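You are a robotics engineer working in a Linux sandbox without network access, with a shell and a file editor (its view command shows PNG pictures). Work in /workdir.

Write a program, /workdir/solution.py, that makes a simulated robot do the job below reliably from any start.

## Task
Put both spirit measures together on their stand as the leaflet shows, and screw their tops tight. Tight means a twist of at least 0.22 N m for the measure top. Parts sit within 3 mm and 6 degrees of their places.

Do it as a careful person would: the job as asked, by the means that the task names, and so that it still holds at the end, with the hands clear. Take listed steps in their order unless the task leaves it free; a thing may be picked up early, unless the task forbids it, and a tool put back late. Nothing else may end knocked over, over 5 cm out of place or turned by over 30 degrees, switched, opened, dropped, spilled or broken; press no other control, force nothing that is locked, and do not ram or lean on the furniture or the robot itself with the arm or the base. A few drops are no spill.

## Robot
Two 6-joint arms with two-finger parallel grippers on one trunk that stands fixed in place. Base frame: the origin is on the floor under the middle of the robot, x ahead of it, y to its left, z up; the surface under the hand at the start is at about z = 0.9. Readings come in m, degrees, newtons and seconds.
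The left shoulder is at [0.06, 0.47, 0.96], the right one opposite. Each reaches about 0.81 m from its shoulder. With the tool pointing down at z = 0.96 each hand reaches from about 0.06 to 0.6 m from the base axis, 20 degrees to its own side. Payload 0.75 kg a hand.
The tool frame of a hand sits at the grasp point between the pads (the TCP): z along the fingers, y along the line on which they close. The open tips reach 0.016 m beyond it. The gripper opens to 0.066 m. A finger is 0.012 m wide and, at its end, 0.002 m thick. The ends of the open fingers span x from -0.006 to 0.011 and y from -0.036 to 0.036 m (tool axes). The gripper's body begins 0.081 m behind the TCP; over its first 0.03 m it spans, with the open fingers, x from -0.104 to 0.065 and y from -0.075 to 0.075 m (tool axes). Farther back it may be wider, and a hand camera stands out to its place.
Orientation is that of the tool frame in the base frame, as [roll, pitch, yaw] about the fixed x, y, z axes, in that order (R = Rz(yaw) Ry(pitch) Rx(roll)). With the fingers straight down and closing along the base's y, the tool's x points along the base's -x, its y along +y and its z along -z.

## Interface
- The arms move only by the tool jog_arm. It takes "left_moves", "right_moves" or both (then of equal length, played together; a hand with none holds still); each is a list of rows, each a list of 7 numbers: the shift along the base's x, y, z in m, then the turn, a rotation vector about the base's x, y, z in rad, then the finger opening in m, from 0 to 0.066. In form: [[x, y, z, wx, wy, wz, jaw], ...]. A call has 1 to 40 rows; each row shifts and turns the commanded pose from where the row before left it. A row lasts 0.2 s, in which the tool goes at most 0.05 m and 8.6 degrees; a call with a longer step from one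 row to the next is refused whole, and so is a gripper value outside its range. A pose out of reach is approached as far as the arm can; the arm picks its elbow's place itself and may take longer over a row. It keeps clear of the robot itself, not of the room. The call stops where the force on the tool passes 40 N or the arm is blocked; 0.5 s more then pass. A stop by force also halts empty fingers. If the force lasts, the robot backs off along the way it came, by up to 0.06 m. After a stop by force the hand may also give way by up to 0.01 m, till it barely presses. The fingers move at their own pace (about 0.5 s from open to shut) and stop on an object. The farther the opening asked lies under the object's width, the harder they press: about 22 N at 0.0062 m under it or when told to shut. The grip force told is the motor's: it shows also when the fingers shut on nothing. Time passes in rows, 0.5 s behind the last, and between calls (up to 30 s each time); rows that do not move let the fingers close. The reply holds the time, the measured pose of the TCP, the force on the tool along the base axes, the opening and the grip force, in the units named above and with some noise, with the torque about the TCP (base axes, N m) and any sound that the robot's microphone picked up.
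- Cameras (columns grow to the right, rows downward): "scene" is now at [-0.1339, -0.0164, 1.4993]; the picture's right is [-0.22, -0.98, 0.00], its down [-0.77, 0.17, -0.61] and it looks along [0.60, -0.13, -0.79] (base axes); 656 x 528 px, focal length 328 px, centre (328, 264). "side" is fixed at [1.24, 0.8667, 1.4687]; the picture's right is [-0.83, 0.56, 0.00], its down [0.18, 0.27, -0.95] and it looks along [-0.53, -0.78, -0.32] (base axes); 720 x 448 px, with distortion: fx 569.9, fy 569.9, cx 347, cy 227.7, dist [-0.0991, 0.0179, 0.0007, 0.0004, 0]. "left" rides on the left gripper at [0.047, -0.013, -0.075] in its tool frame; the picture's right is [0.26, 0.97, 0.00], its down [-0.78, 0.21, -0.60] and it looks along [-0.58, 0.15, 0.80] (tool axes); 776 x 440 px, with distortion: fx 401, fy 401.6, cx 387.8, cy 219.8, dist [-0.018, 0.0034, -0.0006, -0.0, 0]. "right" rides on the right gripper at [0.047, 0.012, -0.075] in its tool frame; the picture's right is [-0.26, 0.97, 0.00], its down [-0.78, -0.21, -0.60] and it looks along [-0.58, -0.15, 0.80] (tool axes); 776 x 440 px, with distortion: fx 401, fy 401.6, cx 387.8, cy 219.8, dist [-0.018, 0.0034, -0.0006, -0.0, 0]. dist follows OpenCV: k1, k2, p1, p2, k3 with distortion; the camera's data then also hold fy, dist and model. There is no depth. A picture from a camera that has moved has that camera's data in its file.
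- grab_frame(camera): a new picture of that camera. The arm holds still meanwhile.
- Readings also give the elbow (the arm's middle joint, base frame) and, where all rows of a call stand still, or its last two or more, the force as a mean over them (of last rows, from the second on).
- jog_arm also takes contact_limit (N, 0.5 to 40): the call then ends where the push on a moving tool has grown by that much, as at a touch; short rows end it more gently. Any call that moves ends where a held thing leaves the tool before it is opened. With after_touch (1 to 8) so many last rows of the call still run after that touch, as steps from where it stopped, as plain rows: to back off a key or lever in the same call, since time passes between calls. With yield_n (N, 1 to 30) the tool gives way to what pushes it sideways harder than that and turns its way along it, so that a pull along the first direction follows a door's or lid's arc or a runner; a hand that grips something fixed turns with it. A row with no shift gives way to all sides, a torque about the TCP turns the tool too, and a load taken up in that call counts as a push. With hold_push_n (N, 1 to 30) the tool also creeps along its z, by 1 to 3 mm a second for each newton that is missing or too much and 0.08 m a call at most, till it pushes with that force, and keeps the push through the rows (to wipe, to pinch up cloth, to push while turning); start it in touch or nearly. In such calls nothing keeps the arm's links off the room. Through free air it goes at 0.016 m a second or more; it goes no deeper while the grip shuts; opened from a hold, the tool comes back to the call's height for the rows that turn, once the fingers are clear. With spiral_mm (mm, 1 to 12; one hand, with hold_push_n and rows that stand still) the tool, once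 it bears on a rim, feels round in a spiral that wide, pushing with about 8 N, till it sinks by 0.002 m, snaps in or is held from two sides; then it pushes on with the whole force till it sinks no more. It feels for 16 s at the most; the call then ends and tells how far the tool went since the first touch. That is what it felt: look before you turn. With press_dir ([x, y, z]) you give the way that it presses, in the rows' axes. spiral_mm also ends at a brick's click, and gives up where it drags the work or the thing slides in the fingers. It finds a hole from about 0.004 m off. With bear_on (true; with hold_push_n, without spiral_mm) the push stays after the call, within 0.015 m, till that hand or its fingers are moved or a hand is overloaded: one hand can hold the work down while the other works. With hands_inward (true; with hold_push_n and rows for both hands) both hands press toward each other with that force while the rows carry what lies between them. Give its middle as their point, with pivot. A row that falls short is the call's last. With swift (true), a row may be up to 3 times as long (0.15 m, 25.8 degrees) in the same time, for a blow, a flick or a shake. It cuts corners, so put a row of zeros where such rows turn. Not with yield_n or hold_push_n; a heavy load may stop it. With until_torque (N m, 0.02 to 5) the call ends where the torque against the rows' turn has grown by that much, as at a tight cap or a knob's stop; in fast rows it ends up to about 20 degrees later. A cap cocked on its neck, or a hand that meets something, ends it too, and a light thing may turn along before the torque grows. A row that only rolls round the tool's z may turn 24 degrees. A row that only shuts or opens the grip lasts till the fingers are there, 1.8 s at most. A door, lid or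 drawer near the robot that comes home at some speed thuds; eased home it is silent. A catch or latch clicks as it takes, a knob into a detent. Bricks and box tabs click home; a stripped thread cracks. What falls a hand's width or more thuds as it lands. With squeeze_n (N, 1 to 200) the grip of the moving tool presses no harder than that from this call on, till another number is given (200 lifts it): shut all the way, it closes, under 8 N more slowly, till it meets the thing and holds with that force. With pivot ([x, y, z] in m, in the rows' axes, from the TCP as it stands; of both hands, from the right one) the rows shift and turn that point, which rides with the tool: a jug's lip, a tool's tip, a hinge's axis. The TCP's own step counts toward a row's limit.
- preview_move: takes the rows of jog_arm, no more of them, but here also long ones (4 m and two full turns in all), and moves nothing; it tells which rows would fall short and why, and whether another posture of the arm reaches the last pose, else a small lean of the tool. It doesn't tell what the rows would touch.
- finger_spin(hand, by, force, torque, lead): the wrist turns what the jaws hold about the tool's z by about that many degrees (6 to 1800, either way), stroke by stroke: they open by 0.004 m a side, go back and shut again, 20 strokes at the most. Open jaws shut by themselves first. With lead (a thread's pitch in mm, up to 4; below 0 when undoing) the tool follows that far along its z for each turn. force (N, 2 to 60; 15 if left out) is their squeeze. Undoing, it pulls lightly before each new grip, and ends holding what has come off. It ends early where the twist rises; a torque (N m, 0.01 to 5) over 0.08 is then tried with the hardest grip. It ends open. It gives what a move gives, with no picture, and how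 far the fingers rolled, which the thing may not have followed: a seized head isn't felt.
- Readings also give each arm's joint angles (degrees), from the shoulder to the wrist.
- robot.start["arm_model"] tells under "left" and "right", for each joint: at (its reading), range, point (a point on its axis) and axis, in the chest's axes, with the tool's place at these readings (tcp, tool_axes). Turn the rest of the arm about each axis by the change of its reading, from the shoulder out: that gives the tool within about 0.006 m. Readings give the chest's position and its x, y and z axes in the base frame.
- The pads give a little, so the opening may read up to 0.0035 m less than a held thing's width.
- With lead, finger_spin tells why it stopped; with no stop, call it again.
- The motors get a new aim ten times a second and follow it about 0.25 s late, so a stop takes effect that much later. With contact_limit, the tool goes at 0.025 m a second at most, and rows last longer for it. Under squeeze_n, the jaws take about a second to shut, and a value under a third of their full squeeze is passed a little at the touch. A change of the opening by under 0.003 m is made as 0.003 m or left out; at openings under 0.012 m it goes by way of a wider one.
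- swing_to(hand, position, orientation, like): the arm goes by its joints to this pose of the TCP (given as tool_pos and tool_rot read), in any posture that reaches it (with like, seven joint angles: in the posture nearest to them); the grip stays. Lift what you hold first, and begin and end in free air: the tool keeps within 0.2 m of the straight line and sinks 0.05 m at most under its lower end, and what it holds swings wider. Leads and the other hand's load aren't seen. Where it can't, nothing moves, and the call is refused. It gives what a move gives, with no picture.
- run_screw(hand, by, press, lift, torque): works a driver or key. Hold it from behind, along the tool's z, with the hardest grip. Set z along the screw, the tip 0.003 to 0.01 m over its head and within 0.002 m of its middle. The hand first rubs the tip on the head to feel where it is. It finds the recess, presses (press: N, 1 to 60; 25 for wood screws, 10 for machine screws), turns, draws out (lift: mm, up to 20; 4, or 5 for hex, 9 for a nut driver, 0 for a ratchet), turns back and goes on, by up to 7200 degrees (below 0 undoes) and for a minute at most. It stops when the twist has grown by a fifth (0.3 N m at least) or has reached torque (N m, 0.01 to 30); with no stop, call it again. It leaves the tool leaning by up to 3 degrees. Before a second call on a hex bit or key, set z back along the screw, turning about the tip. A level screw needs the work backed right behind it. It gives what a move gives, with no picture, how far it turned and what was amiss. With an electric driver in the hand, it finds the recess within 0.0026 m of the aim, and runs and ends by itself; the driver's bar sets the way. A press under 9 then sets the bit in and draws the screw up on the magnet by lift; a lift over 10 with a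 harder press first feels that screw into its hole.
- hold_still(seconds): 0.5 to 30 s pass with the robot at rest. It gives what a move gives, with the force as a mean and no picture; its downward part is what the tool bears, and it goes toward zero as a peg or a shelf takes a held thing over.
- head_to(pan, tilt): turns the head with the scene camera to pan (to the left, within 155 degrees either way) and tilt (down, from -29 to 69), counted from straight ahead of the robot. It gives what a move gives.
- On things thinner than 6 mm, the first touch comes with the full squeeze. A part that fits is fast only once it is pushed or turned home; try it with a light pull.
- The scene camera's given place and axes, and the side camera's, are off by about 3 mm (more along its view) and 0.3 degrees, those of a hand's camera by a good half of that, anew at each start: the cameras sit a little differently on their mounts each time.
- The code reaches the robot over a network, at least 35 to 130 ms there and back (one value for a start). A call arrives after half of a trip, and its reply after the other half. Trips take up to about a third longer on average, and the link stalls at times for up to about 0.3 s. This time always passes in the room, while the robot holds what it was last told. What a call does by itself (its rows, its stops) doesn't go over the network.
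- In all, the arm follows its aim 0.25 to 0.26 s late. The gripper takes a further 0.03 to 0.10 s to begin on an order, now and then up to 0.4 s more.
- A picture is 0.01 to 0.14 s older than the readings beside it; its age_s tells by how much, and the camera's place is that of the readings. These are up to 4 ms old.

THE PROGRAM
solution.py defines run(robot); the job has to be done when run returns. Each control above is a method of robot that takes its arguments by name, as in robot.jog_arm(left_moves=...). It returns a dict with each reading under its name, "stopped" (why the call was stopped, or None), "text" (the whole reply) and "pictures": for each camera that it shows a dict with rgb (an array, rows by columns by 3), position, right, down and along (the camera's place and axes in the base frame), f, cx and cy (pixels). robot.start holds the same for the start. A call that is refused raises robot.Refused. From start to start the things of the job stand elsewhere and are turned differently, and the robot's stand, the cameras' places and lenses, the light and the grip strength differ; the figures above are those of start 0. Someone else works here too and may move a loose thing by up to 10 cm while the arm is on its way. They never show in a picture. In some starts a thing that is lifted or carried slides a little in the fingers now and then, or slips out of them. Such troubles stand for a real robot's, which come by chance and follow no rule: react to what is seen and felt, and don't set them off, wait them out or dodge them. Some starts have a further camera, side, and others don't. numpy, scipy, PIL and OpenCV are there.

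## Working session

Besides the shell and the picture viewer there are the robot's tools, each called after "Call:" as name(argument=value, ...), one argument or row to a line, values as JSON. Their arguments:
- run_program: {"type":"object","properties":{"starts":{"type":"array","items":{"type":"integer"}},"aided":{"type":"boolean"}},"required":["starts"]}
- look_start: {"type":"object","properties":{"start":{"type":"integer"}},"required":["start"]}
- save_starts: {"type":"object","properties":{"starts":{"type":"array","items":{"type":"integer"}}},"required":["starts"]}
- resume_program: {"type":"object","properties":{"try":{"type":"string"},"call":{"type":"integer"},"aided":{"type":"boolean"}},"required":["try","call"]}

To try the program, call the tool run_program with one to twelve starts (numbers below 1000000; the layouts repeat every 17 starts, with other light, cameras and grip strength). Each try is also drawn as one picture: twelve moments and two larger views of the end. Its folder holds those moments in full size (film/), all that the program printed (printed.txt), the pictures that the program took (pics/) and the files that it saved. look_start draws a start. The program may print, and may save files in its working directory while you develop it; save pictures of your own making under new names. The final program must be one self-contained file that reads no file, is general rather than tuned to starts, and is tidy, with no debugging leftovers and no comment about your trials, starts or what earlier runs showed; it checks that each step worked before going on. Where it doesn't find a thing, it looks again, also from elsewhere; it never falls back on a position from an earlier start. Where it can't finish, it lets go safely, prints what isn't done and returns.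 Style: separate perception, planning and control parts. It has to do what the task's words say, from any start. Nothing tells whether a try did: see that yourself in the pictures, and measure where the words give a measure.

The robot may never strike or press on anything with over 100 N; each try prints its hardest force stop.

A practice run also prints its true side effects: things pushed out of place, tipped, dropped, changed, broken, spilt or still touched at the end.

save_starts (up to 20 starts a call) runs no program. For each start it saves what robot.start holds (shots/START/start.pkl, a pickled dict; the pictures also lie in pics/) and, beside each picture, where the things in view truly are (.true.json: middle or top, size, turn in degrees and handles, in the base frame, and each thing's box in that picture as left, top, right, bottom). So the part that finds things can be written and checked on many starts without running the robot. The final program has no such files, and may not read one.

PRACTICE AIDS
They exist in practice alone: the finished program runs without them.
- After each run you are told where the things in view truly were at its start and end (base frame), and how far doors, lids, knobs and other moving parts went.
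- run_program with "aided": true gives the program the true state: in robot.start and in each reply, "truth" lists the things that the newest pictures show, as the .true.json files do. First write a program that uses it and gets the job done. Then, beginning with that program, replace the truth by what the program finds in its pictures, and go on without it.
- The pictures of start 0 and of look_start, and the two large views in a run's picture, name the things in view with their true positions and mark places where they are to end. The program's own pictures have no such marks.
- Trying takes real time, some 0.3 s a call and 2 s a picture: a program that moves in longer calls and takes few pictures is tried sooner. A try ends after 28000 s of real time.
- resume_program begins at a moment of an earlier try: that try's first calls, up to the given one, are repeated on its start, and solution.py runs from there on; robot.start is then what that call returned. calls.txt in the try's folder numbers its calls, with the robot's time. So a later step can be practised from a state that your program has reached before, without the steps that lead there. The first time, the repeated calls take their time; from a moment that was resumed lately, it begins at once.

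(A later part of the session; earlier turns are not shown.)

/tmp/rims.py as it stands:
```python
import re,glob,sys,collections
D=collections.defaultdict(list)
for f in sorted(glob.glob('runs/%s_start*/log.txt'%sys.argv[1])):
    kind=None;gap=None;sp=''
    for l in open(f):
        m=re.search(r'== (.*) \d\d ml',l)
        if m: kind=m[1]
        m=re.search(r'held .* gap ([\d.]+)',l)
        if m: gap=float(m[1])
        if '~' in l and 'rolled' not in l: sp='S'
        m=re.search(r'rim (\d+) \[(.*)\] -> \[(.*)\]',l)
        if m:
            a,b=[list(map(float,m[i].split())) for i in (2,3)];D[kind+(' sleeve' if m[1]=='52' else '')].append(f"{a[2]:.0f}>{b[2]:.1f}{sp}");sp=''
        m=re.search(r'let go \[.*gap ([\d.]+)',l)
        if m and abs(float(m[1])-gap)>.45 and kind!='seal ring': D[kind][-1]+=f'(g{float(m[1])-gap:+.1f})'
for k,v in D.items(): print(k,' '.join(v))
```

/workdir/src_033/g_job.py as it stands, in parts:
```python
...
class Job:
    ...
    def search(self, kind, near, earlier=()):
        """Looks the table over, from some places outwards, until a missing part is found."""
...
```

```bash
cd /workdir; for s in 144 145 146 147 148 149 150 153 154 155; do echo "-- $s"; grep '!!\|??' runs/034_start$s/log.txt | cut -c1-120; done; python /tmp/rims.py 034 | cut -c1-330; python - <<'EOF'
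import re,glob,numpy as np
A=[]
for f in glob.glob('/workdir/runs/034*/log.txt'):
    for l in open(f):
        m=re.search(r'reach (\d+) \[(.*)\]',l)
        if m: A.append([int(m[1]),*map(float,m[2].split())])
A=np.array(A);print(len(A),np.percentile(A[:,0],[50,90,99]),np.percentile(np.hypot(A[:,1],A[:,2]),[50,90,99,100]),np.percentile(A[:,3],[0,1,10,50,90,99,100]))
EOF
grep -h "roll\|grip " runs/034_start1{44,47,50}/log.txt | grep -v "roll -" | cut -c12-80 | awk '{printf "%s | ", $0} NR%2==0{print ""}' | head -50
```

```text
-- 144
  33    99 ?? search valve body
 275   540 !! Setback put_on the part could not be put on as it was held
-- 145
 223   451 !! Setback pick_up the part is not where it was
 225   455 ?? search spring
-- 146
 554  1149 !! Setback advance the part is not on its seat
-- 147
  33    98 ?? search valve body
 255   512 !! review: moved near [ 389.  -292.2]
 255   512 !! Setback pick_up something has been moved near the hand
 290   581 !! Setback pick_up the fingers have missed the part
-- 148
  29    56 ?? search push bar
 208   414 !! Setback pick_up the part is not where it was
 210   417 ?? search spring
-- 149
  33   100 ?? search push bar
 134   294 !! stop stopped in row 12 (right hand): the held thing left the tool; the commanded pose is now the measured
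 144   316 !! stop stopped in row 14 (right hand): the held thing left the tool; the commanded pose is now the measured
 198   413 !! Setback pick_up the part is not where it was
 200   417 ?? search spring
-- 150
 179   382 !! Setback pick_up the part is not where it was
 181   386 ?? search spring
 267   554 !! review: moved near [ 424.5 -174.8]
 267   554 !! Setback pick_up something has been moved near the hand
 297   617 !! Setback pick_up the part is not where it was
 299   621 ?? search seal ring
-- 153
-- 154
 183   396 !! Setback advance the part is not on its seat
 386   779 !! Setback pick_up the fingers have missed the part
 398   797 !! Setback pick_up the fingers have missed the part
 409   814 !! Setback pick_up the fingers have missed the part
 740  1510 !! Setback put_on the part could not be put on as it was held
-- 155
 314   620 !! review: moved near [ 293.6 -123.7]
 314   620 !! Setback pick_up something has been moved near the hand
 588  1214 !! Setback put_on the part could not be put on as it was held
push bar 4>-9.8 4>-12.5 4>-8.3 4>-8.0 5>-6.6 4>-11.4 4>-7.0 4>-8.8 5>-8.4 4>-8.7 5>-6.8 4>-7.7 3>-8.8 7>-10.7 4>-9.0 1>-8.5 2>-5.6 6>-7.7 6>-8.9 6>-9.0 0>-5.7 5>-10.8 4>-8.4(g-1.1) 2>-9.8 7>-12.1 5>-11.6
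push bar sleeve 3>-7.4 2>-7.1 0>-7.7 4>-6.4 1>-10.2S 4>-6.7 4>-29.6S 3>-6.6 3>-7.4 5>-8.1 1>-14.5S 5>-7.2 4>-7.8 4>-8.9 4>-3.2S 4>-7.7 2>-12.9S 3>-29.0S 3>-29.5S 3>-8.9 2>-14.2S 5>-7.6 2>-7.8S 4>-7.0 2>-10.4S 2>-7.4
spring 2>-7.6 3>-6.9 5>-11.1 5>-8.9 1>-9.3 5>-11.4 4>-8.9 0>-9.2 2>-8.4 4>-8.3 6>-10.3 5>-9.1 3>-10.9 7>-11.8(g-0.7) 7>-7.5 5>-10.0 5>-9.3 3>-9.7 4>-7.5 5>-8.5 6>-9.7 3>-8.3 3>-9.2
spring sleeve 3>-5.7 3>-3.1S 2>-6.8 5>-20.5S 6>-12.2S 0>-18.8S 4>-7.6 2>-5.5 1>-7.3 4>-8.4 1>-6.5 3>-6.5 6>-10.3 6>-19.0S 2>-7.3 0>-7.3 3>-9.4 2>-6.7 5>-8.7 3>-7.9 4>-17.7S 3>-8.4 3>-9.4
valve body 5>-11.4 3>-8.8 4>-9.2 4>-9.5 3>-8.0 4>-8.2 5>-9.1 4>-75.2S 5>-9.9 4>-9.6 4>-6.5 4>-8.7 4>-12.2 5>-76.8S 4>-73.4S 6>-8.1 1>-5.6 3>-6.5 4>-6.9 6>-7.3 5>-8.2 3>-8.8
seal ring 6>-6.8 5>-3.1 5>-5.5 6>-4.8 6>-6.4 8>-6.2 4>-6.4 4>-6.0 4>-5.3 3>-5.4 3>-6.2 6>-8.7 6>-6.6 8>-7.5 5>-3.3 4>-7.3 6>-6.2 6>-6.0 7>-7.6 7>-8.3 6>-3.8
plunger 3>-8.0 3>-8.4 4>-6.7 4>-9.1 6>-10.2 1>-6.2 4>-9.6 4>-7.3 4>-9.9 4>-71.6S 3>-5.9 3>-6.6 6>-46.4S 5>-6.6 5>-7.9 5>-8.1 4>-46.6S 4>-10.2 4>-5.1 6>-9.1
short chamber 4>-7.4 6>-5.8 4>-8.0S 4>-5.6 4>-5.4 6>-6.1 4>-7.0 2>-7.9S 1>-6.0 2>-5.1
tall chamber 2>-6.5 2>-6.1 5>-6.5 2>-6.6 5>-6.1 2>-6.1 3>-6.3 2>-6.3 3>-6.4 3>-6.0
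measure top 6>-9.2 4>-9.1 4>-8.7 4>-8.6 8>-7.2 4>-8.7 3>-9.6 6>-8.9 5>-8.4 6>-9.0 1>-8.4 4>-6.8 3>-8.3S 3>-7.2 0>-8.2 4>-9.6 1>-6.1 6>-9.4 5>-12.5S 4>-13.7S
cork collar 4>-9.6S 5>-7.5 4>-7.6 6>-7.9 5>-9.7 4>-7.9 4>-9.7(g-0.5) 5>-8.2 4>-7.7 3>-6.0 5>-9.2 5>-8.7 4>-9.1 3>-7.1 4>-22.6S 3>-5.9 4>-6.8 4>-4.2 4>-9.0 4>-22.7S(g-0.9) 6>-9.1 4>-4.4 5>-7.7
537 [3. 5. 8.] [0.53851648 1.00498756 1.21620921 2.96984848] [-4.    -3.564 -1.6   -0.1    1.3    2.664  3.7  ]
  grip [-0.4 -0.2 15.1] q6 -141 gap 42.3 tw 0.01 |    roll 280  [-1.6 -1.  14.9] q6 139 gap 42.0 tw -0.02 | 
  grip [-1.3 -0.4 18.7] q6 -141 gap 43.2 tw 0.00 |    roll 280  [-2.1 -0.  18. ] q6 139 gap 43.0 tw 0.05 | 
  grip [-0.8 -0.5 19.5] q6 -141 gap 43.7 tw 0.03 |    roll 280  [-1.7  0.3 19.4] q6 139 gap 44.0 tw 0.06 | 
  grip [ 0.1 -0.9 14.7] q6 -141 gap 43.2 tw -0.05 |    roll 280 STOP [-1.8  0.8 14.2] q6 93 gap 43.0 tw -0.11 | 
  grip [-1.   0.5 13.6] q6 -41 gap 41.8 tw -0.02 |    roll 9  [-1.2  0.5 13.6] q6 -33 gap 41.8 tw 0.19 | 
   roll 9  [-1.1  0.4 13.7] q6 -25 gap 41.8 tw 0.32 |    roll 4  [-1.1  0.4 13.6] q6 -21 gap 41.8 tw 0.36 | 
  grip [-0.2 -0.8 15.6] q6 -141 gap 43.5 tw -0.02 |    roll 280  [-2.7  0.3 15.4] q6 139 gap 43.2 tw 0.03 | 
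  grip [-0.4 -0.3 16.4] q6 -141 gap 43.5 tw -0.02 |    roll 280  [-3.   1.9 17. ] q6 138 gap 43.5 tw 0.06 | 
  grip [ 0.3  0.1 18.3] q6 -140 gap 42.0 tw -0.02 |    roll 280  [-3.8  4.5 18. ] q6 140 gap 42.0 tw 0.03 | 
  grip [-1.7  1.6 19.7] q6 -141 gap 42.0 tw -0.01 |    roll 280  [-4.4  5.1 20.7] q6 139 gap 42.0 tw 0.09 | 
  grip [-0.3  2.4 11.9] q6 -141 gap 42.3 tw -0.03 |    roll 280 STOP [-0.1  1.4 11.6] q6 -125 gap 42.3 tw -0.16 | 
   roll 85  [-1.1  1.4  8.7] q6 -41 gap 66.0 tw 0.01 |   grip [-1.4  1.3 14.4] q6 -41 gap 43.5 tw 0.06 | 
   roll 9  [-2.   1.3 14. ] q6 -33 gap 43.2 tw 0.17 |    roll 9  [-2.7  1.8 14. ] q6 -24 gap 43.0 tw 0.19 | 
   roll 9  [-3.8  0.9 14.1] q6 -15 gap 42.0 tw 0.19 |    roll 9  [-3.5  1.4 14.4] q6 -6 gap 42.0 tw 0.34 | 
   roll 2  [-3.2  1.6 14.4] q6 -4 gap 42.0 tw 0.43 |   grip [ 0.  -0.1 18.4] q6 -139 gap 41.8 tw -0.00 | 
   roll 280  [ 0.8 -0.9 20.8] q6 141 gap 41.8 tw 0.03 |   grip [ 0.7  0.2 20.1] q6 -138 gap 42.9 tw -0.01 | 
   roll 280  [-0.1 -0.3 20.7] q6 142 gap 42.8 tw 0.08 |   grip [ 0.5 -0.5 15.4] q6 -138 gap 43.5 tw -0.02 | 
   roll 280  [ 0.3  2.  15.4] q6 141 gap 43.3 tw 0.08 |   grip [-1.4 -0.1 17. ] q6 -138 gap 43.5 tw 0.00 | 
   roll 280  [-2.8 -2.2 17.9] q6 141 gap 43.5 tw 0.07 |   grip [ 0.4 -2.  15.1] q6 -138 gap 41.8 tw -0.08 | 
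   roll 280 STOP [-1.8  5.7 15.1] q6 127 gap 41.8 tw -0.11 |   grip [-1.7  0.2 12.2] q6 -38 gap 43.7 tw -0.07 | 
   roll 9  [-2.1  0.2 12.3] q6 -30 gap 43.7 tw 0.18 |    roll 9  [-2.1  0.2 12.3] q6 -22 gap 43.7 tw 0.31 | 
   roll 4  [-2.1  0.1 12.3] q6 -18 gap 43.7 tw 0.39 |   grip [-0.1 -0.2 14.9] q6 -138 gap 42.9 tw -0.02 | 
   roll 280  [-2.  -1.3 14.3] q6 141 gap 42.8 tw 0.04 |   grip [ 1.7 -1.7 16.9] q6 -139 gap 41.8 tw -0.04 | 
   roll 280  [ 0.3  1.2 17.2] q6 142 gap 41.8 tw 0.04 |   grip [-0.  -0.6 12.1] q6 -139 gap 42.9 tw 0.03 | 
   roll 280  [-0.3 -2.2 11.5] q6 141 gap 42.9 tw 0.03 |   grip [-0.4 -1.  13.7] q6 -138 gap 43.9 tw 0.05 | 
   roll 280 STOP [-0.7 -1.8 13.4] q6 100 gap 43.9 tw -0.16 |   grip [ 0.8 -0.2 13. ] q6 -38 gap 43.7 tw -0.08 | 
   roll 9  [ 1.  -0.3 13. ] q6 -30 gap 43.7 tw 0.20 |    roll 9  [ 1.1 -0.4 12.9] q6 -22 gap 43.7 tw 0.32 | 
   roll 4  [ 1.1 -0.5 13. ] q6 -18 gap 43.7 tw 0.37 |   grip [-0.3 -0.1 17.4] q6 -138 gap 43.0 tw 0.01 | 
   roll 280  [ 0.8  0.  16.7] q6 141 gap 42.8 tw 0.02 |   grip [ 0.2  0.5 14.2] q6 -138 gap 41.9 tw -0.02 | 
   roll 280  [ 0.5  0.2 13.4] q6 141 gap 41.9 tw 0.03 |   grip [-0.2  0.5 10.9] q6 -138 gap 43.0 tw 0.01 | 
   roll 280  [ 0.6 -0.1 10.6] q6 141 gap 42.8 tw 0.01 |   grip [-1.3 -0.1 15.4] q6 -139 gap 43.7 tw -0.00 | 
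   roll 280 STOP [ 1.2 -1.  14.4] q6 111 gap 43.7 tw -0.10 |   grip [ 0.1  0.5 12.8] q6 -39 gap 43.2 tw 0.02 | 
   roll 9  [ 0.1  0.4 12.9] q6 -30 gap 43.2 tw 0.17 |    roll 9  [ 0.1  0.4 12.9] q6 -22 gap 43.2 tw 0.29 | 
   roll 5  [ 0.1  0.4 12.9] q6 -17 gap 43.2 tw 0.34 |    roll 2  [ 0.1  0.4 12.9] q6 -15 gap 43.2 tw 0.45 | 
  grip [-0.6 -0.7 15.2] q6 -138 gap 42.1 tw -0.01 |    roll 280  [-2.8 -1.5 14.7] q6 142 gap 42.1 tw 0.02 | 
  grip [ 0.3 -0.1 16.4] q6 -139 gap 42.1 tw 0.05 |    roll 280  [ 0.2  0.8 16.2] q6 141 gap 42.1 tw 0.05 | 
  grip [ 1.4 -2.6 18.5] q6 -139 gap 43.7 tw -0.06 |    roll 280  [ 1.  -2.4 18.2] q6 142 gap 43.7 tw 0.09 | 
  grip [ 1.  -2.4 17.3] q6 -138 gap 43.2 tw 0.01 |    roll 280 STOP [ 0.1 -2.  17.2] q6 122 gap 43.0 tw -0.14 | 
  grip [ 0.4 -0.2 16.5] q6 -38 gap 43.5 tw 0.05 |    roll 9  [ 0.7 -0.3 16.4] q6 -30 gap 43.5 tw 0.21 | 
   roll 9  [ 1.  -0.3 16.3] q6 -21 gap 43.5 tw 0.33 |    roll 3  [ 1.2 -0.4 16.3] q6 -19 gap 43.5 tw 0.41 | 
```

```bash
cd /workdir; ls; wc -l src/*.py; cat src/g_job.py
```

```text
__pycache__
lib.py
pics
runs
shots
solution.py
src
src_028
src_030
src_033
start0
tools
view
   268 src/a_geometry.py
   131 src/b_models.py
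   267 src/c_vision.py
   148 src/d_world.py
   292 src/d_world2.py
   480 src/e_plan.py
   145 src/f_arm.py
   508 src/g_job.py
  2239 total
SQUEEZE = 18                    # newtons
HARDEST = 200                   # the same, to lift the limit
SNUG = 0.12                     # newton metres at which a top begins to bear
TIGHT = 0.35                    # the same when it is tight, with room for the wrist's own friction
STIFFNESS = 0.95                # newton metres for each radian that a top is turned once it bears
STROKE = 140 * DEG              # the wrist's roll to either side while it turns a top
SETBACKS = 10                   # that are put up with in one piece of work
STEPS = 40                      # that one piece of work may take


class Job:
    """The steps of the work, each with its checks."""

    def __init__(self, robot):
        self.robot = robot
        self.rig = Rig(robot.start)
        self.bench = Bench(self.rig)
        self.planner = Planner(self.bench)
        self.arms = {hand: Arm(robot, self.rig, hand) for hand in HANDS}
        self.main = None
        self.last_seen = {}     # where to begin the search for a kind of part that is missing
        self.put_over = None    # the kind of part and the rod over which it was last seen
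        self.tight = set()      # the rods whose tops have been screwed tight

    def work(self):
        self.survey()
        far_rod = self.planner.far_rod(self.main)
        if self.planner.mounters(BAR, far_rod):     # the other hand may not reach that rod later on
            with suppress(Stuck):
                self.mount(BAR, far_rod)
        for rod in RODS:
            self.bring_stand()
            self.mount(BAR, rod)
        self.bring_stand()      # for the last time, since the springs cover what it is drawn by
        for rod in RODS:        # drawing it may have turned the bars
            self.bench.stacks[rod].remove(BAR)
            self.put_over = BAR, rod
            self.mount(BAR, rod)
        for kind, rod in LEAFLET:
            self.mount(kind, rod)

    def persist(self, done, step, what):
        """Takes a step again and again until the work is done, drawing back after each setback."""
        setbacks, bumped = 0, False
        for _ in range(STEPS):
            self.planner.unrest = setbacks
            if done():
                return
            if setbacks > SETBACKS:
                break
            try:
                if bumped:
                    self.look_over_scene()
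                bumped = False
                step()
            except Setback as setback:
                setbacks, bumped = setbacks + 1, bumped or isinstance(setback, Bump)
                self.draw_back()
        raise Stuck(what)

    # ---- getting about

    def travel(self, hand, goal, opening=None, rest=1):
        """Takes a hand to a pose, with the other one out of its way."""
        arm = self.arms[hand]
        for other in self.arms.values():
            if other is not arm:
                self.park(other)
        self.glide(arm, goal, opening, rest)
        return arm

    def glide(self, arm, goal, opening, rest):
        width = arm.gap if arm.load else max(arm.gap, opening or 0)
        arm.opening = opening or arm.opening
        arm.follow(self.planner.route(arm.hand, arm.tool, goal, width, arm.load), rest)

    def park(self, arm):
        if not arm.parked:
            self.glide(arm, parking(arm.hand), None, 0)
            arm.parked = True

    def draw_back(self):
        """Lifts the working hand straight out of whatever it is in, and notes if it has lost its load."""
        for arm in self.arms.values():
            if not arm.parked:
                arm.set_fingers(arm.opening if arm.load else max(arm.opening, 0.03))
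                if arm.load and not self.grips(arm, arm.load[0]):
                    self.lose_load(arm)
                course, distance, height, yaw, tilt = stance_of(arm.hand, arm.tool)
                high = drawn_in(arm.hand, np.array([course, distance, max(height, 1.09), yaw, tilt]))
                with suppress(Setback):
                    arm.move(tool_of(arm.hand, high), 0.012)

    # ---- looking

    def look_over_scene(self):
        """Looks for the stand with the head's camera; tells whether it is to be seen."""
        for arm in self.arms.values():
            self.park(arm)
        for pan, tilt in ((0, 48), (20, 42), (-20, 54)):
            self.robot.head_to(pan=pan, tilt=tilt)
            if self.bench.find_stand(View(self.robot.grab_frame(camera="scene")["pictures"]["scene"])):
                return True
        return False

    def survey(self):
        """Finds the stand and the parts, and learns from the same pictures how the arms truly stand."""
        bench = self.bench
        if not self.look_over_scene():
            raise Stuck("the stand is not to be seen")
        views = {hand: [self.travel(hand, tool, rest=2).look() for tool in self.planner.first_looks(hand)]
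                 for hand in HANDS}
        of_stand = [view for hand in HANDS for view in views[hand][:2]]
        for _ in range(2):
            self.rig.sightings = []
            for view in of_stand:
                bench.learn_fingers(view)
                bench.learn_arm(view)
            if not bench.face_stand(of_stand):
                break
        views, depth = sum(views.values(), []), bench.stand.place[0]
        area = (depth - 0.2, -0.78), (depth + 0.2, 0.78)
        bench.discover(views, *area)    # with these parts as marks, the rest are found more surely
        with suppress(Setback):
            self.find_parts(views, *area)
        self.main = self.planner.main_hand()

        def step():
            near = [thing.place[:2] for thing in bench.loose + [bench.stand]]
            views.extend(self.search(next(filter(bench.missing, PARTS)), near, views))

        self.persist(lambda: not any(map(bench.missing, PARTS)), step, "not all parts are to be found")
        bench.chart(views)

    def look_at(self, point, heights):
        """A picture of a point of the table, or None if no hand can get one."""
        lookout = next(self.planner.lookouts(point, 0.05, heights=heights), None)
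        return lookout and self.travel(*lookout, FULL_OPENING, 2).look()

    def find_parts(self, views, low, high):
        """Notes the parts that some views show, and looks from close by at what they leave in doubt."""
        bench, checked = self.bench, []
        for thing in bench.discover(views, low, high):
            if bench.lacks(thing) and all(thing.distance(place) > 0.03 for place in checked) and len(checked) < 8:
                checked.append(thing.place)
                view = self.look_at(thing.frame[:3, 3], (1.05, CRUISE))
                if view:
                    needed = max(0.72 - 0.04 * self.planner.unrest, 0.6)
                    bench.discover([view], thing.place[:2] - 0.05, thing.place[:2] + 0.05, needed)

    def search(self, kind, near, earlier=()):
        """Looks the table over, from some places outwards, until a missing part is found."""
        bench, views = self.bench, []
        points = self.planner.search_points(near, earlier)
        low, high = points.min(0)[:2] - 0.03, points.max(0)[:2] + 0.03
        while len(points) and bench.missing(kind):
            view = self.look_at(points[0], (CRUISE,))
            points = points[length(points - points[0]) > 0.045]
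            if view:
                views.append(view)
                self.find_parts([view], low, high)
                points = points[~bench.covers(view, points)]
        if bench.missing(kind):
            raise Setback(f"a {kind.name} is not to be found")
        return views

    def search_again(self, kind):
        self.search(kind, [self.last_seen.get(kind, self.bench.stand.place)[:2]])

    def views_of_stand(self, hand, rod=None):
        """Pictures of the stand from one side after another, each of which has renewed its place."""
        for again in (False, True):
            middle = apply(self.bench.stand.frame, (rod.offset / 2 if rod else 0, 0, 0.065))
            seen = False
            for lookout in self.planner.lookouts(middle, 0.16, hand):
                view = self.travel(*lookout, FULL_OPENING, 2).look()
                if self.bench.track_stand(view):
                    seen = True
                    yield view
            if seen or again:
                return
            self.look_over_scene()

    def look_at_stand(self, hand):
        view = next(self.views_of_stand(hand), None)
        if view is None:
            raise Setback("the stand is not where it was")
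        return view

    def watch_out(self, view, point):
        if self.bench.review(view, point):
            raise Setback("something has been moved near the hand")

    # ---- handling parts

    @staticmethod
    def grips(arm, kind):
        return kind.width * kind.squash - 5 * MM < arm.gap < kind.girth + 2.5 * MM

    def lose_load(self, arm):
        self.last_seen[arm.load[0]] = arm.part[:3, 3]
        arm.load, arm.opening = (), max(arm.gap, 0.03)

    def look_at_load(self, arm):
        """Sees how the part now sits in the fingers; returns the picture, with the part as a blocker."""
        kind = arm.load[0]
        if not self.grips(arm, kind):
            self.lose_load(arm)
            raise Setback("the part is gone from the fingers")
        view = arm.look()
        arm.load = kind, self.bench.sight_held(view, *arm.load)
        return view.behind(kind.envelope, inverse(self.rig.camera_on_hand(arm.hand)) @ arm.load[1])

    def pick_up(self, pick):
        thing, kind = pick.thing, pick.thing.kind
        self.last_seen[kind], self.put_over = thing.place, None
        for near in (False, True):
            above = raised(pick.frame @ pick.grasp, kind.height + LEAD_IN)
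            arm = self.travel(pick.hand, *((above, opening_for(kind)) if near else (pick.hover, FULL_OPENING)), 2)
            view = arm.look()
            self.watch_out(view, thing.place)
            if not self.bench.confirm(view, thing):
                raise Setback("the part is not where it was")
        arm.reach(raised(pick.frame @ pick.grasp, 0.5 * MM), PAD, 1.2 * MM)
        arm.set_fingers(0.0, squeeze_n=SQUEEZE)
        if kind is RING:
            arm.jog([np.zeros(6)] * 5)      # it takes a while to give
        if not self.grips(arm, kind) or arm.gap > kind.width + 1.5 * MM:
            arm.set_fingers(opening_for(kind))
            raise Setback("the fingers have missed the part")
        held = inverse(arm.tool) @ pick.frame
        arm.load = kind, shifted(held, (0, -apply(held, (0, 0, kind.grip[0] * MM))[1], 0))
        self.bench.loose.remove(thing)
        arm.move(raised(arm.tool, thing.lift), 0.012)
        self.look_at_load(arm)
        return arm

    def let_go(self, arm, rise):
        arm.set_fingers(max(arm.load[0].width if arm.load else 0, arm.gap) + 0.012)
        arm.load = ()
        arm.move(raised(arm.tool, rise), 0.015, 0)

    def set_down(self, arm, wanted=None):
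        """Stands the held part on the table, in the wanted frame if that can be done."""
        kind, frame = arm.load[0], self.planner.setting_down(arm.hand, *arm.load, wanted)
        if frame is None:
            raise Stuck(f"there is no room to set a {kind.name} down")
        self.travel(arm.hand, raised(frame, 0.03) @ inverse(arm.load[1]))
        self.watch_out(self.look_at_load(arm), frame[:3, 3])
        arm.move(raised(frame, 0.005) @ inverse(arm.load[1]), 0.01, 2)
        arm.move(raised(arm.tool, TABLE - 0.5 * MM - arm.part[2, 3]), 0.003, 2)
        place = place_of(arm.part)
        self.bench.loose.append(Thing(kind, place, UPRIGHT))
        self.let_go(arm, kind.height + LEAD_IN)

    def ferry(self, things, hand, useful, avoid=()):
        """Moves one of some things to a spot where it is of use; tells whether there was such a move."""
        for thing in things:
            move = self.planner.ferry(thing, hand, useful, avoid)
            if move:
                pick, frame = move
                self.set_down(self.pick_up(pick), frame)
                return True
        return False

    def hand_over(self, things, hand):
        """Brings one of some things within a hand's reach; tells whether there was such a move."""
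        def handy(thing):
            return self.planner.can_pick(thing, [hand])

        return self.ferry([thing for thing in things if not handy(thing)], hand, handy)

    def make_room(self, point, but=None, room=0.13, avoid=()):
        """Moves a thing away from near a point; tells whether there was such a move."""
        near = [thing for thing in self.bench.loose if thing is not but and thing.distance(point) < room]

        def away(thing):
            return thing.distance(point) > room and self.planner.can_pick(thing)

        return self.ferry(sorted(near, key=lambda thing: thing.distance(point)), self.main, away, avoid)

    def loaded_arm(self):
        return next((arm for arm in self.arms.values() if arm.load), None)

    # ---- the stand

    def bring_stand(self):
        """Slides the stand to where the main hand can stand upright over both rods."""
        self.persist(lambda: self.planner.within_reach(self.main, self.bench.stand.place, 0.003), self.shift_stand,
                     "the stand cannot be brought within reach")

    def shift_stand(self):
        """Does the next thing that brings the stand nearer: clears its way, or draws it along."""
        planner, bench = self.planner, self.bench
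        if self.loaded_arm():
            return self.set_down(self.loaded_arm())
        if any(map(bench.missing, PARTS)):
            return self.search_again(next(filter(bench.missing, PARTS)))
        haul = planner.haul(self.main)
        if haul is None:
            raise Stuck("there is no room for the stand within reach")

        def aside(thing):
            return thing not in planner.in_the_way(haul) and planner.can_pick(thing)

        avoid, pull = [haul.sweep(0.012)], planner.pull(haul.rod, haul.shift)
        if self.ferry(planner.in_the_way(haul), self.main, aside, avoid):
            return None
        if pull:
            return self.drag(haul.rod, *pull)
        if not self.make_room(apply(bench.stand.frame, haul.rod.at(0)), None, 0.17, avoid):
            raise Stuck("there is no way to take hold of the stand")

    def drag(self, rod, hand, way_in, shift):
        before = self.bench.stand.place.copy()
        self.watch_out(self.look_at_stand(hand), apply(self.bench.stand.frame, rod.at(0)) + shift / 2)
        if length(self.bench.stand.place - before) > 0.006:
            return
        arm = self.travel(hand, way_in[0], 0.03)
        arm.follow([step for a, b in zip(way_in, way_in[1:]) for step in between(a, b, 0.012)[1:]], 2)
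        arm.set_fingers(0.0, squeeze_n=HARDEST)
        start, lead, gripped = arm.tool, arm.lead, self.grips(arm, STAND)
        with suppress(Setback):     # if the rod slips out, the picture afterwards tells how far it came
            for _ in range(3 * gripped):
                if length(arm.tool[:2, 3] - shifted(start, shift)[:2, 3]) > 4 * MM:
                    arm.move(shifted(start, shift), 0.008, 2)
            arm.ease(lead)
        gone = (arm.tool - start)[:3, 3] * (1, 1, 0)
        self.bench.dragged(rod, gone[:2])
        arm.set_fingers(0.03)
        arm.follow([shifted(step, gone) for step in way_in[::-1]])
        self.look_at_stand(hand)
        if length(self.bench.stand.place[:2] - before[:2]) < 0.2 * length(shift):
            raise Setback("the stand has not come along")

    # ---- putting together

    def mount(self, kind, rod):
        self.persist(lambda: kind in self.bench.stacks[rod], lambda: self.advance(kind, rod),
                     f"the {kind.name} does not go onto the {rod.name} rod")

    def advance(self, kind, rod):
        """Does the next thing that brings a part of this kind nearer to its seat."""
        planner, bench = self.planner, self.bench
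        arm = self.loaded_arm()
        if arm:
            return self.put_on(arm, rod) if arm.load[0] is kind else self.set_down(arm)
        if bench.missing(kind):
            return self.account_for(kind, rod)
        things = [thing for thing in bench.of_kind(kind) if thing.rod] or bench.of_kind(kind)
        things.sort(key=lambda thing: thing.distance(bench.stand.place))
        picks = [pick for pick in (planner.direct(thing, rod) for thing in things) if pick]
        if picks:
            pick = min(picks, key=lambda pick: pick.cost)
            if not bench.stand_seen_by(pick.hand):
                self.look_at_stand(pick.hand)
            return self.put_on(self.pick_up(pick), rod)
        hands = sorted(planner.mounters(kind, rod), key=lambda hand: hand != self.main)
        if not (any(self.ferry(things, hand, lambda thing: planner.direct(thing, rod)) for hand in hands)
                or any(self.hand_over(things, hand) for hand in hands)
                or any(self.make_room(thing.place, thing) for thing in things if not planner.can_pick(thing))
                or self.make_room(planner.meeting_place())
                or any(self.make_room(thing.place, thing) for thing in things)):
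            raise Stuck(f"no {kind.name} can be brought to the {rod.name} rod")

    def put_on(self, arm, rod):
        planner, kind = self.planner, arm.load[0]
        plan = planner.mounting_as_held(arm.hand, *arm.load, rod) if self.bench.stand_seen_by(*HANDS) else None
        if plan:
            self.travel(arm.hand, plan.hover, rest=2)
            in_place = self.bench.stand_in_place(self.look_at_load(arm))
            plan = planner.mounting_as_held(arm.hand, *arm.load, rod) if in_place else None
        if plan is None:
            return self.start_over(arm)

        def tool_at(height):
            return planner.over_rod(rod, height, plan.spin) @ inverse(arm.load[1])

        clear = tool_at(rod.summit(kind) + LEAD_IN)
        self.travel(arm.hand, clear)
        self.put_over = kind, rod
        for rim in rod.rims(kind):
            arm.reach(tool_at(rim + (6 if kind is RING else 4) * MM), arm.load[1][:3, 3], 0.7 * MM, 4 * MM)
            if not self.pass_rim(arm, rim, 3 * MM if kind in (RING, rod.chamber) else 5 * MM):
                arm.move(clear, 0.008)
                return self.start_over(arm)
        self.last_seen[kind] = arm.part[:3, 3]
        if kind is TOP:
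            arm.set_fingers(FULL_OPENING)
            arm.load = ()
            return self.screw_on(arm, rod)
        self.lower(arm, plan.release)
        self.let_go(arm, clear[2, 3] - arm.tool[2, 3])

    def start_over(self, arm):
        """Sets the part down, to look at the stand with a free view and to take a new grip."""
        self.set_down(arm)
        self.look_at_stand(arm.hand)
        raise Setback("the part could not be put on as it was held")

    @staticmethod
    def height_of(arm):
        return arm.part[2, 3] - TABLE

    def sink_to(self, arm, height, pace):
        arm.move(raised(arm.tool, height - self.height_of(arm)), pace, 2)

    def pass_rim(self, arm, rim, depth):
        """Lowers the part over an edge; if it catches, the hand feels for the bore. Tells whether it is past."""
        kind, gap = arm.load[0], arm.gap
        self.sink_to(arm, rim - 9 * MM, 0.003)
        if self.height_of(arm) > rim - depth and (kind is not CORK or abs(arm.gap - gap) < 0.5 * MM):
            arm.press(4, spiral_mm=3)
        return self.height_of(arm) < rim - depth

    def lower(self, arm, height):
        for depth, slack, pace in ((0.5 * MM, MM, 0.008), (3 * MM, 3 * MM, 0.003)):
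            if self.height_of(arm) > height + slack:
                self.sink_to(arm, height - depth, pace)

    def grip_top(self, arm, rod, yaw):
        """Rolls the open hand back to a yaw and takes hold of the top on a rod."""
        arm.roll(stance_of(arm.hand, arm.tool)[3] - yaw)
        tool, middle = self.planner.on_top(arm.hand, rod, yaw), PAD * (0, 0, 1)
        arm.settle(tool, middle, 0.8 * MM)
        if abs(arm.tool[2, 3] - tool[2, 3]) > 5 * MM:
            arm.reach(tool, middle, 0.8 * MM, 4 * MM)
        arm.set_fingers(0.0, squeeze_n=HARDEST)
        if not self.grips(arm, TOP):
            arm.set_fingers(FULL_OPENING)
            raise Setback("the fingers have missed the top")

    @staticmethod
    def tighten(arm):
        """Turns on by short steps; tells whether the twist has come up to the full torque."""
        for _ in range(12):
            if arm.roll(np.clip((TIGHT + 0.03 - arm.twist) / STIFFNESS, 2 * DEG, 9 * DEG), 3 * DEG, 3, until_torque=TIGHT):
                return False
            if arm.twist > TIGHT:
                break
        return arm.twist > 0.85 * TIGHT     # a weak grip slips a little sooner

    def screw_on(self, arm, rod):
        """Runs the top down by long strokes until it bears, and then tightens it."""
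        snug = tight = False
        try:
            for _ in range(12):
                self.grip_top(arm, rod, 40 * DEG if snug else STROKE)
                tight = snug and self.tighten(arm)
                snug = not snug and arm.roll(2 * STROKE, until_torque=SNUG)
                arm.set_fingers(FULL_OPENING)
                if tight:
                    self.tight.add(rod)
                    return arm.move(raised(arm.tool, 0.04), 0.012)
        finally:
            arm.opening = FULL_OPENING
        raise Setback("the top does not come tight")

    def account_for(self, kind, rod):
        """Finds a part that has left the hand: on its seat, stuck above it, or somewhere on the table."""
        bench, frames = self.bench, []
        if self.put_over == (kind, rod):
            hand = next((hand for hand, arm in self.arms.items() if not arm.parked), self.main)
            for view in self.views_of_stand(hand, rod):
                merit, frame = bench.sight_mounted(view, kind, rod)
                if merit > 0.6:
                    frames.append(frame)
                    if seated(kind, frame) and (kind is not TOP or rod in self.tight):
                        return bench.stacks[rod].append(kind)
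                if len(frames) == 2:
                    break
        if not frames:
            self.search_again(kind)
        elif kind is TOP:
            self.screw_on(self.travel(self.main, raised(self.planner.on_top(self.main, rod, STROKE), 0.04),
                                      FULL_OPENING), rod)
        else:
            bench.note_stuck(kind, rod, frames[-1])
            raise Setback("the part is not on its seat")

    def finish(self):
        """Sets down what is still held and takes the hands away."""
        for _ in range(3):
            try:
                if self.loaded_arm():
                    self.set_down(self.loaded_arm())
                for arm in self.arms.values():
                    self.park(arm)
                return
            except (Setback, Stuck):
                self.draw_back()
        arm = self.loaded_arm()
        if arm:     # no spot could be reached, so it is lowered onto what lies below
            for _ in range(3):
                arm.press(2)
            with suppress(Setback):
                self.let_go(arm, 0.08)


def run(robot):
    job = Job(robot)
    try:
        job.work()
    except (Setback, Stuck, robot.Refused) as reason:
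        print("Cannot finish:", reason)
    job.finish()
    undone = [f"{kind.name} on the {rod.name} rod" for kind, rod in LEAFLET if kind not in job.bench.stacks[rod]]
    print("Not done: " + ", ".join(undone) if undone else "Both measures are put together and their tops are tight.")
```

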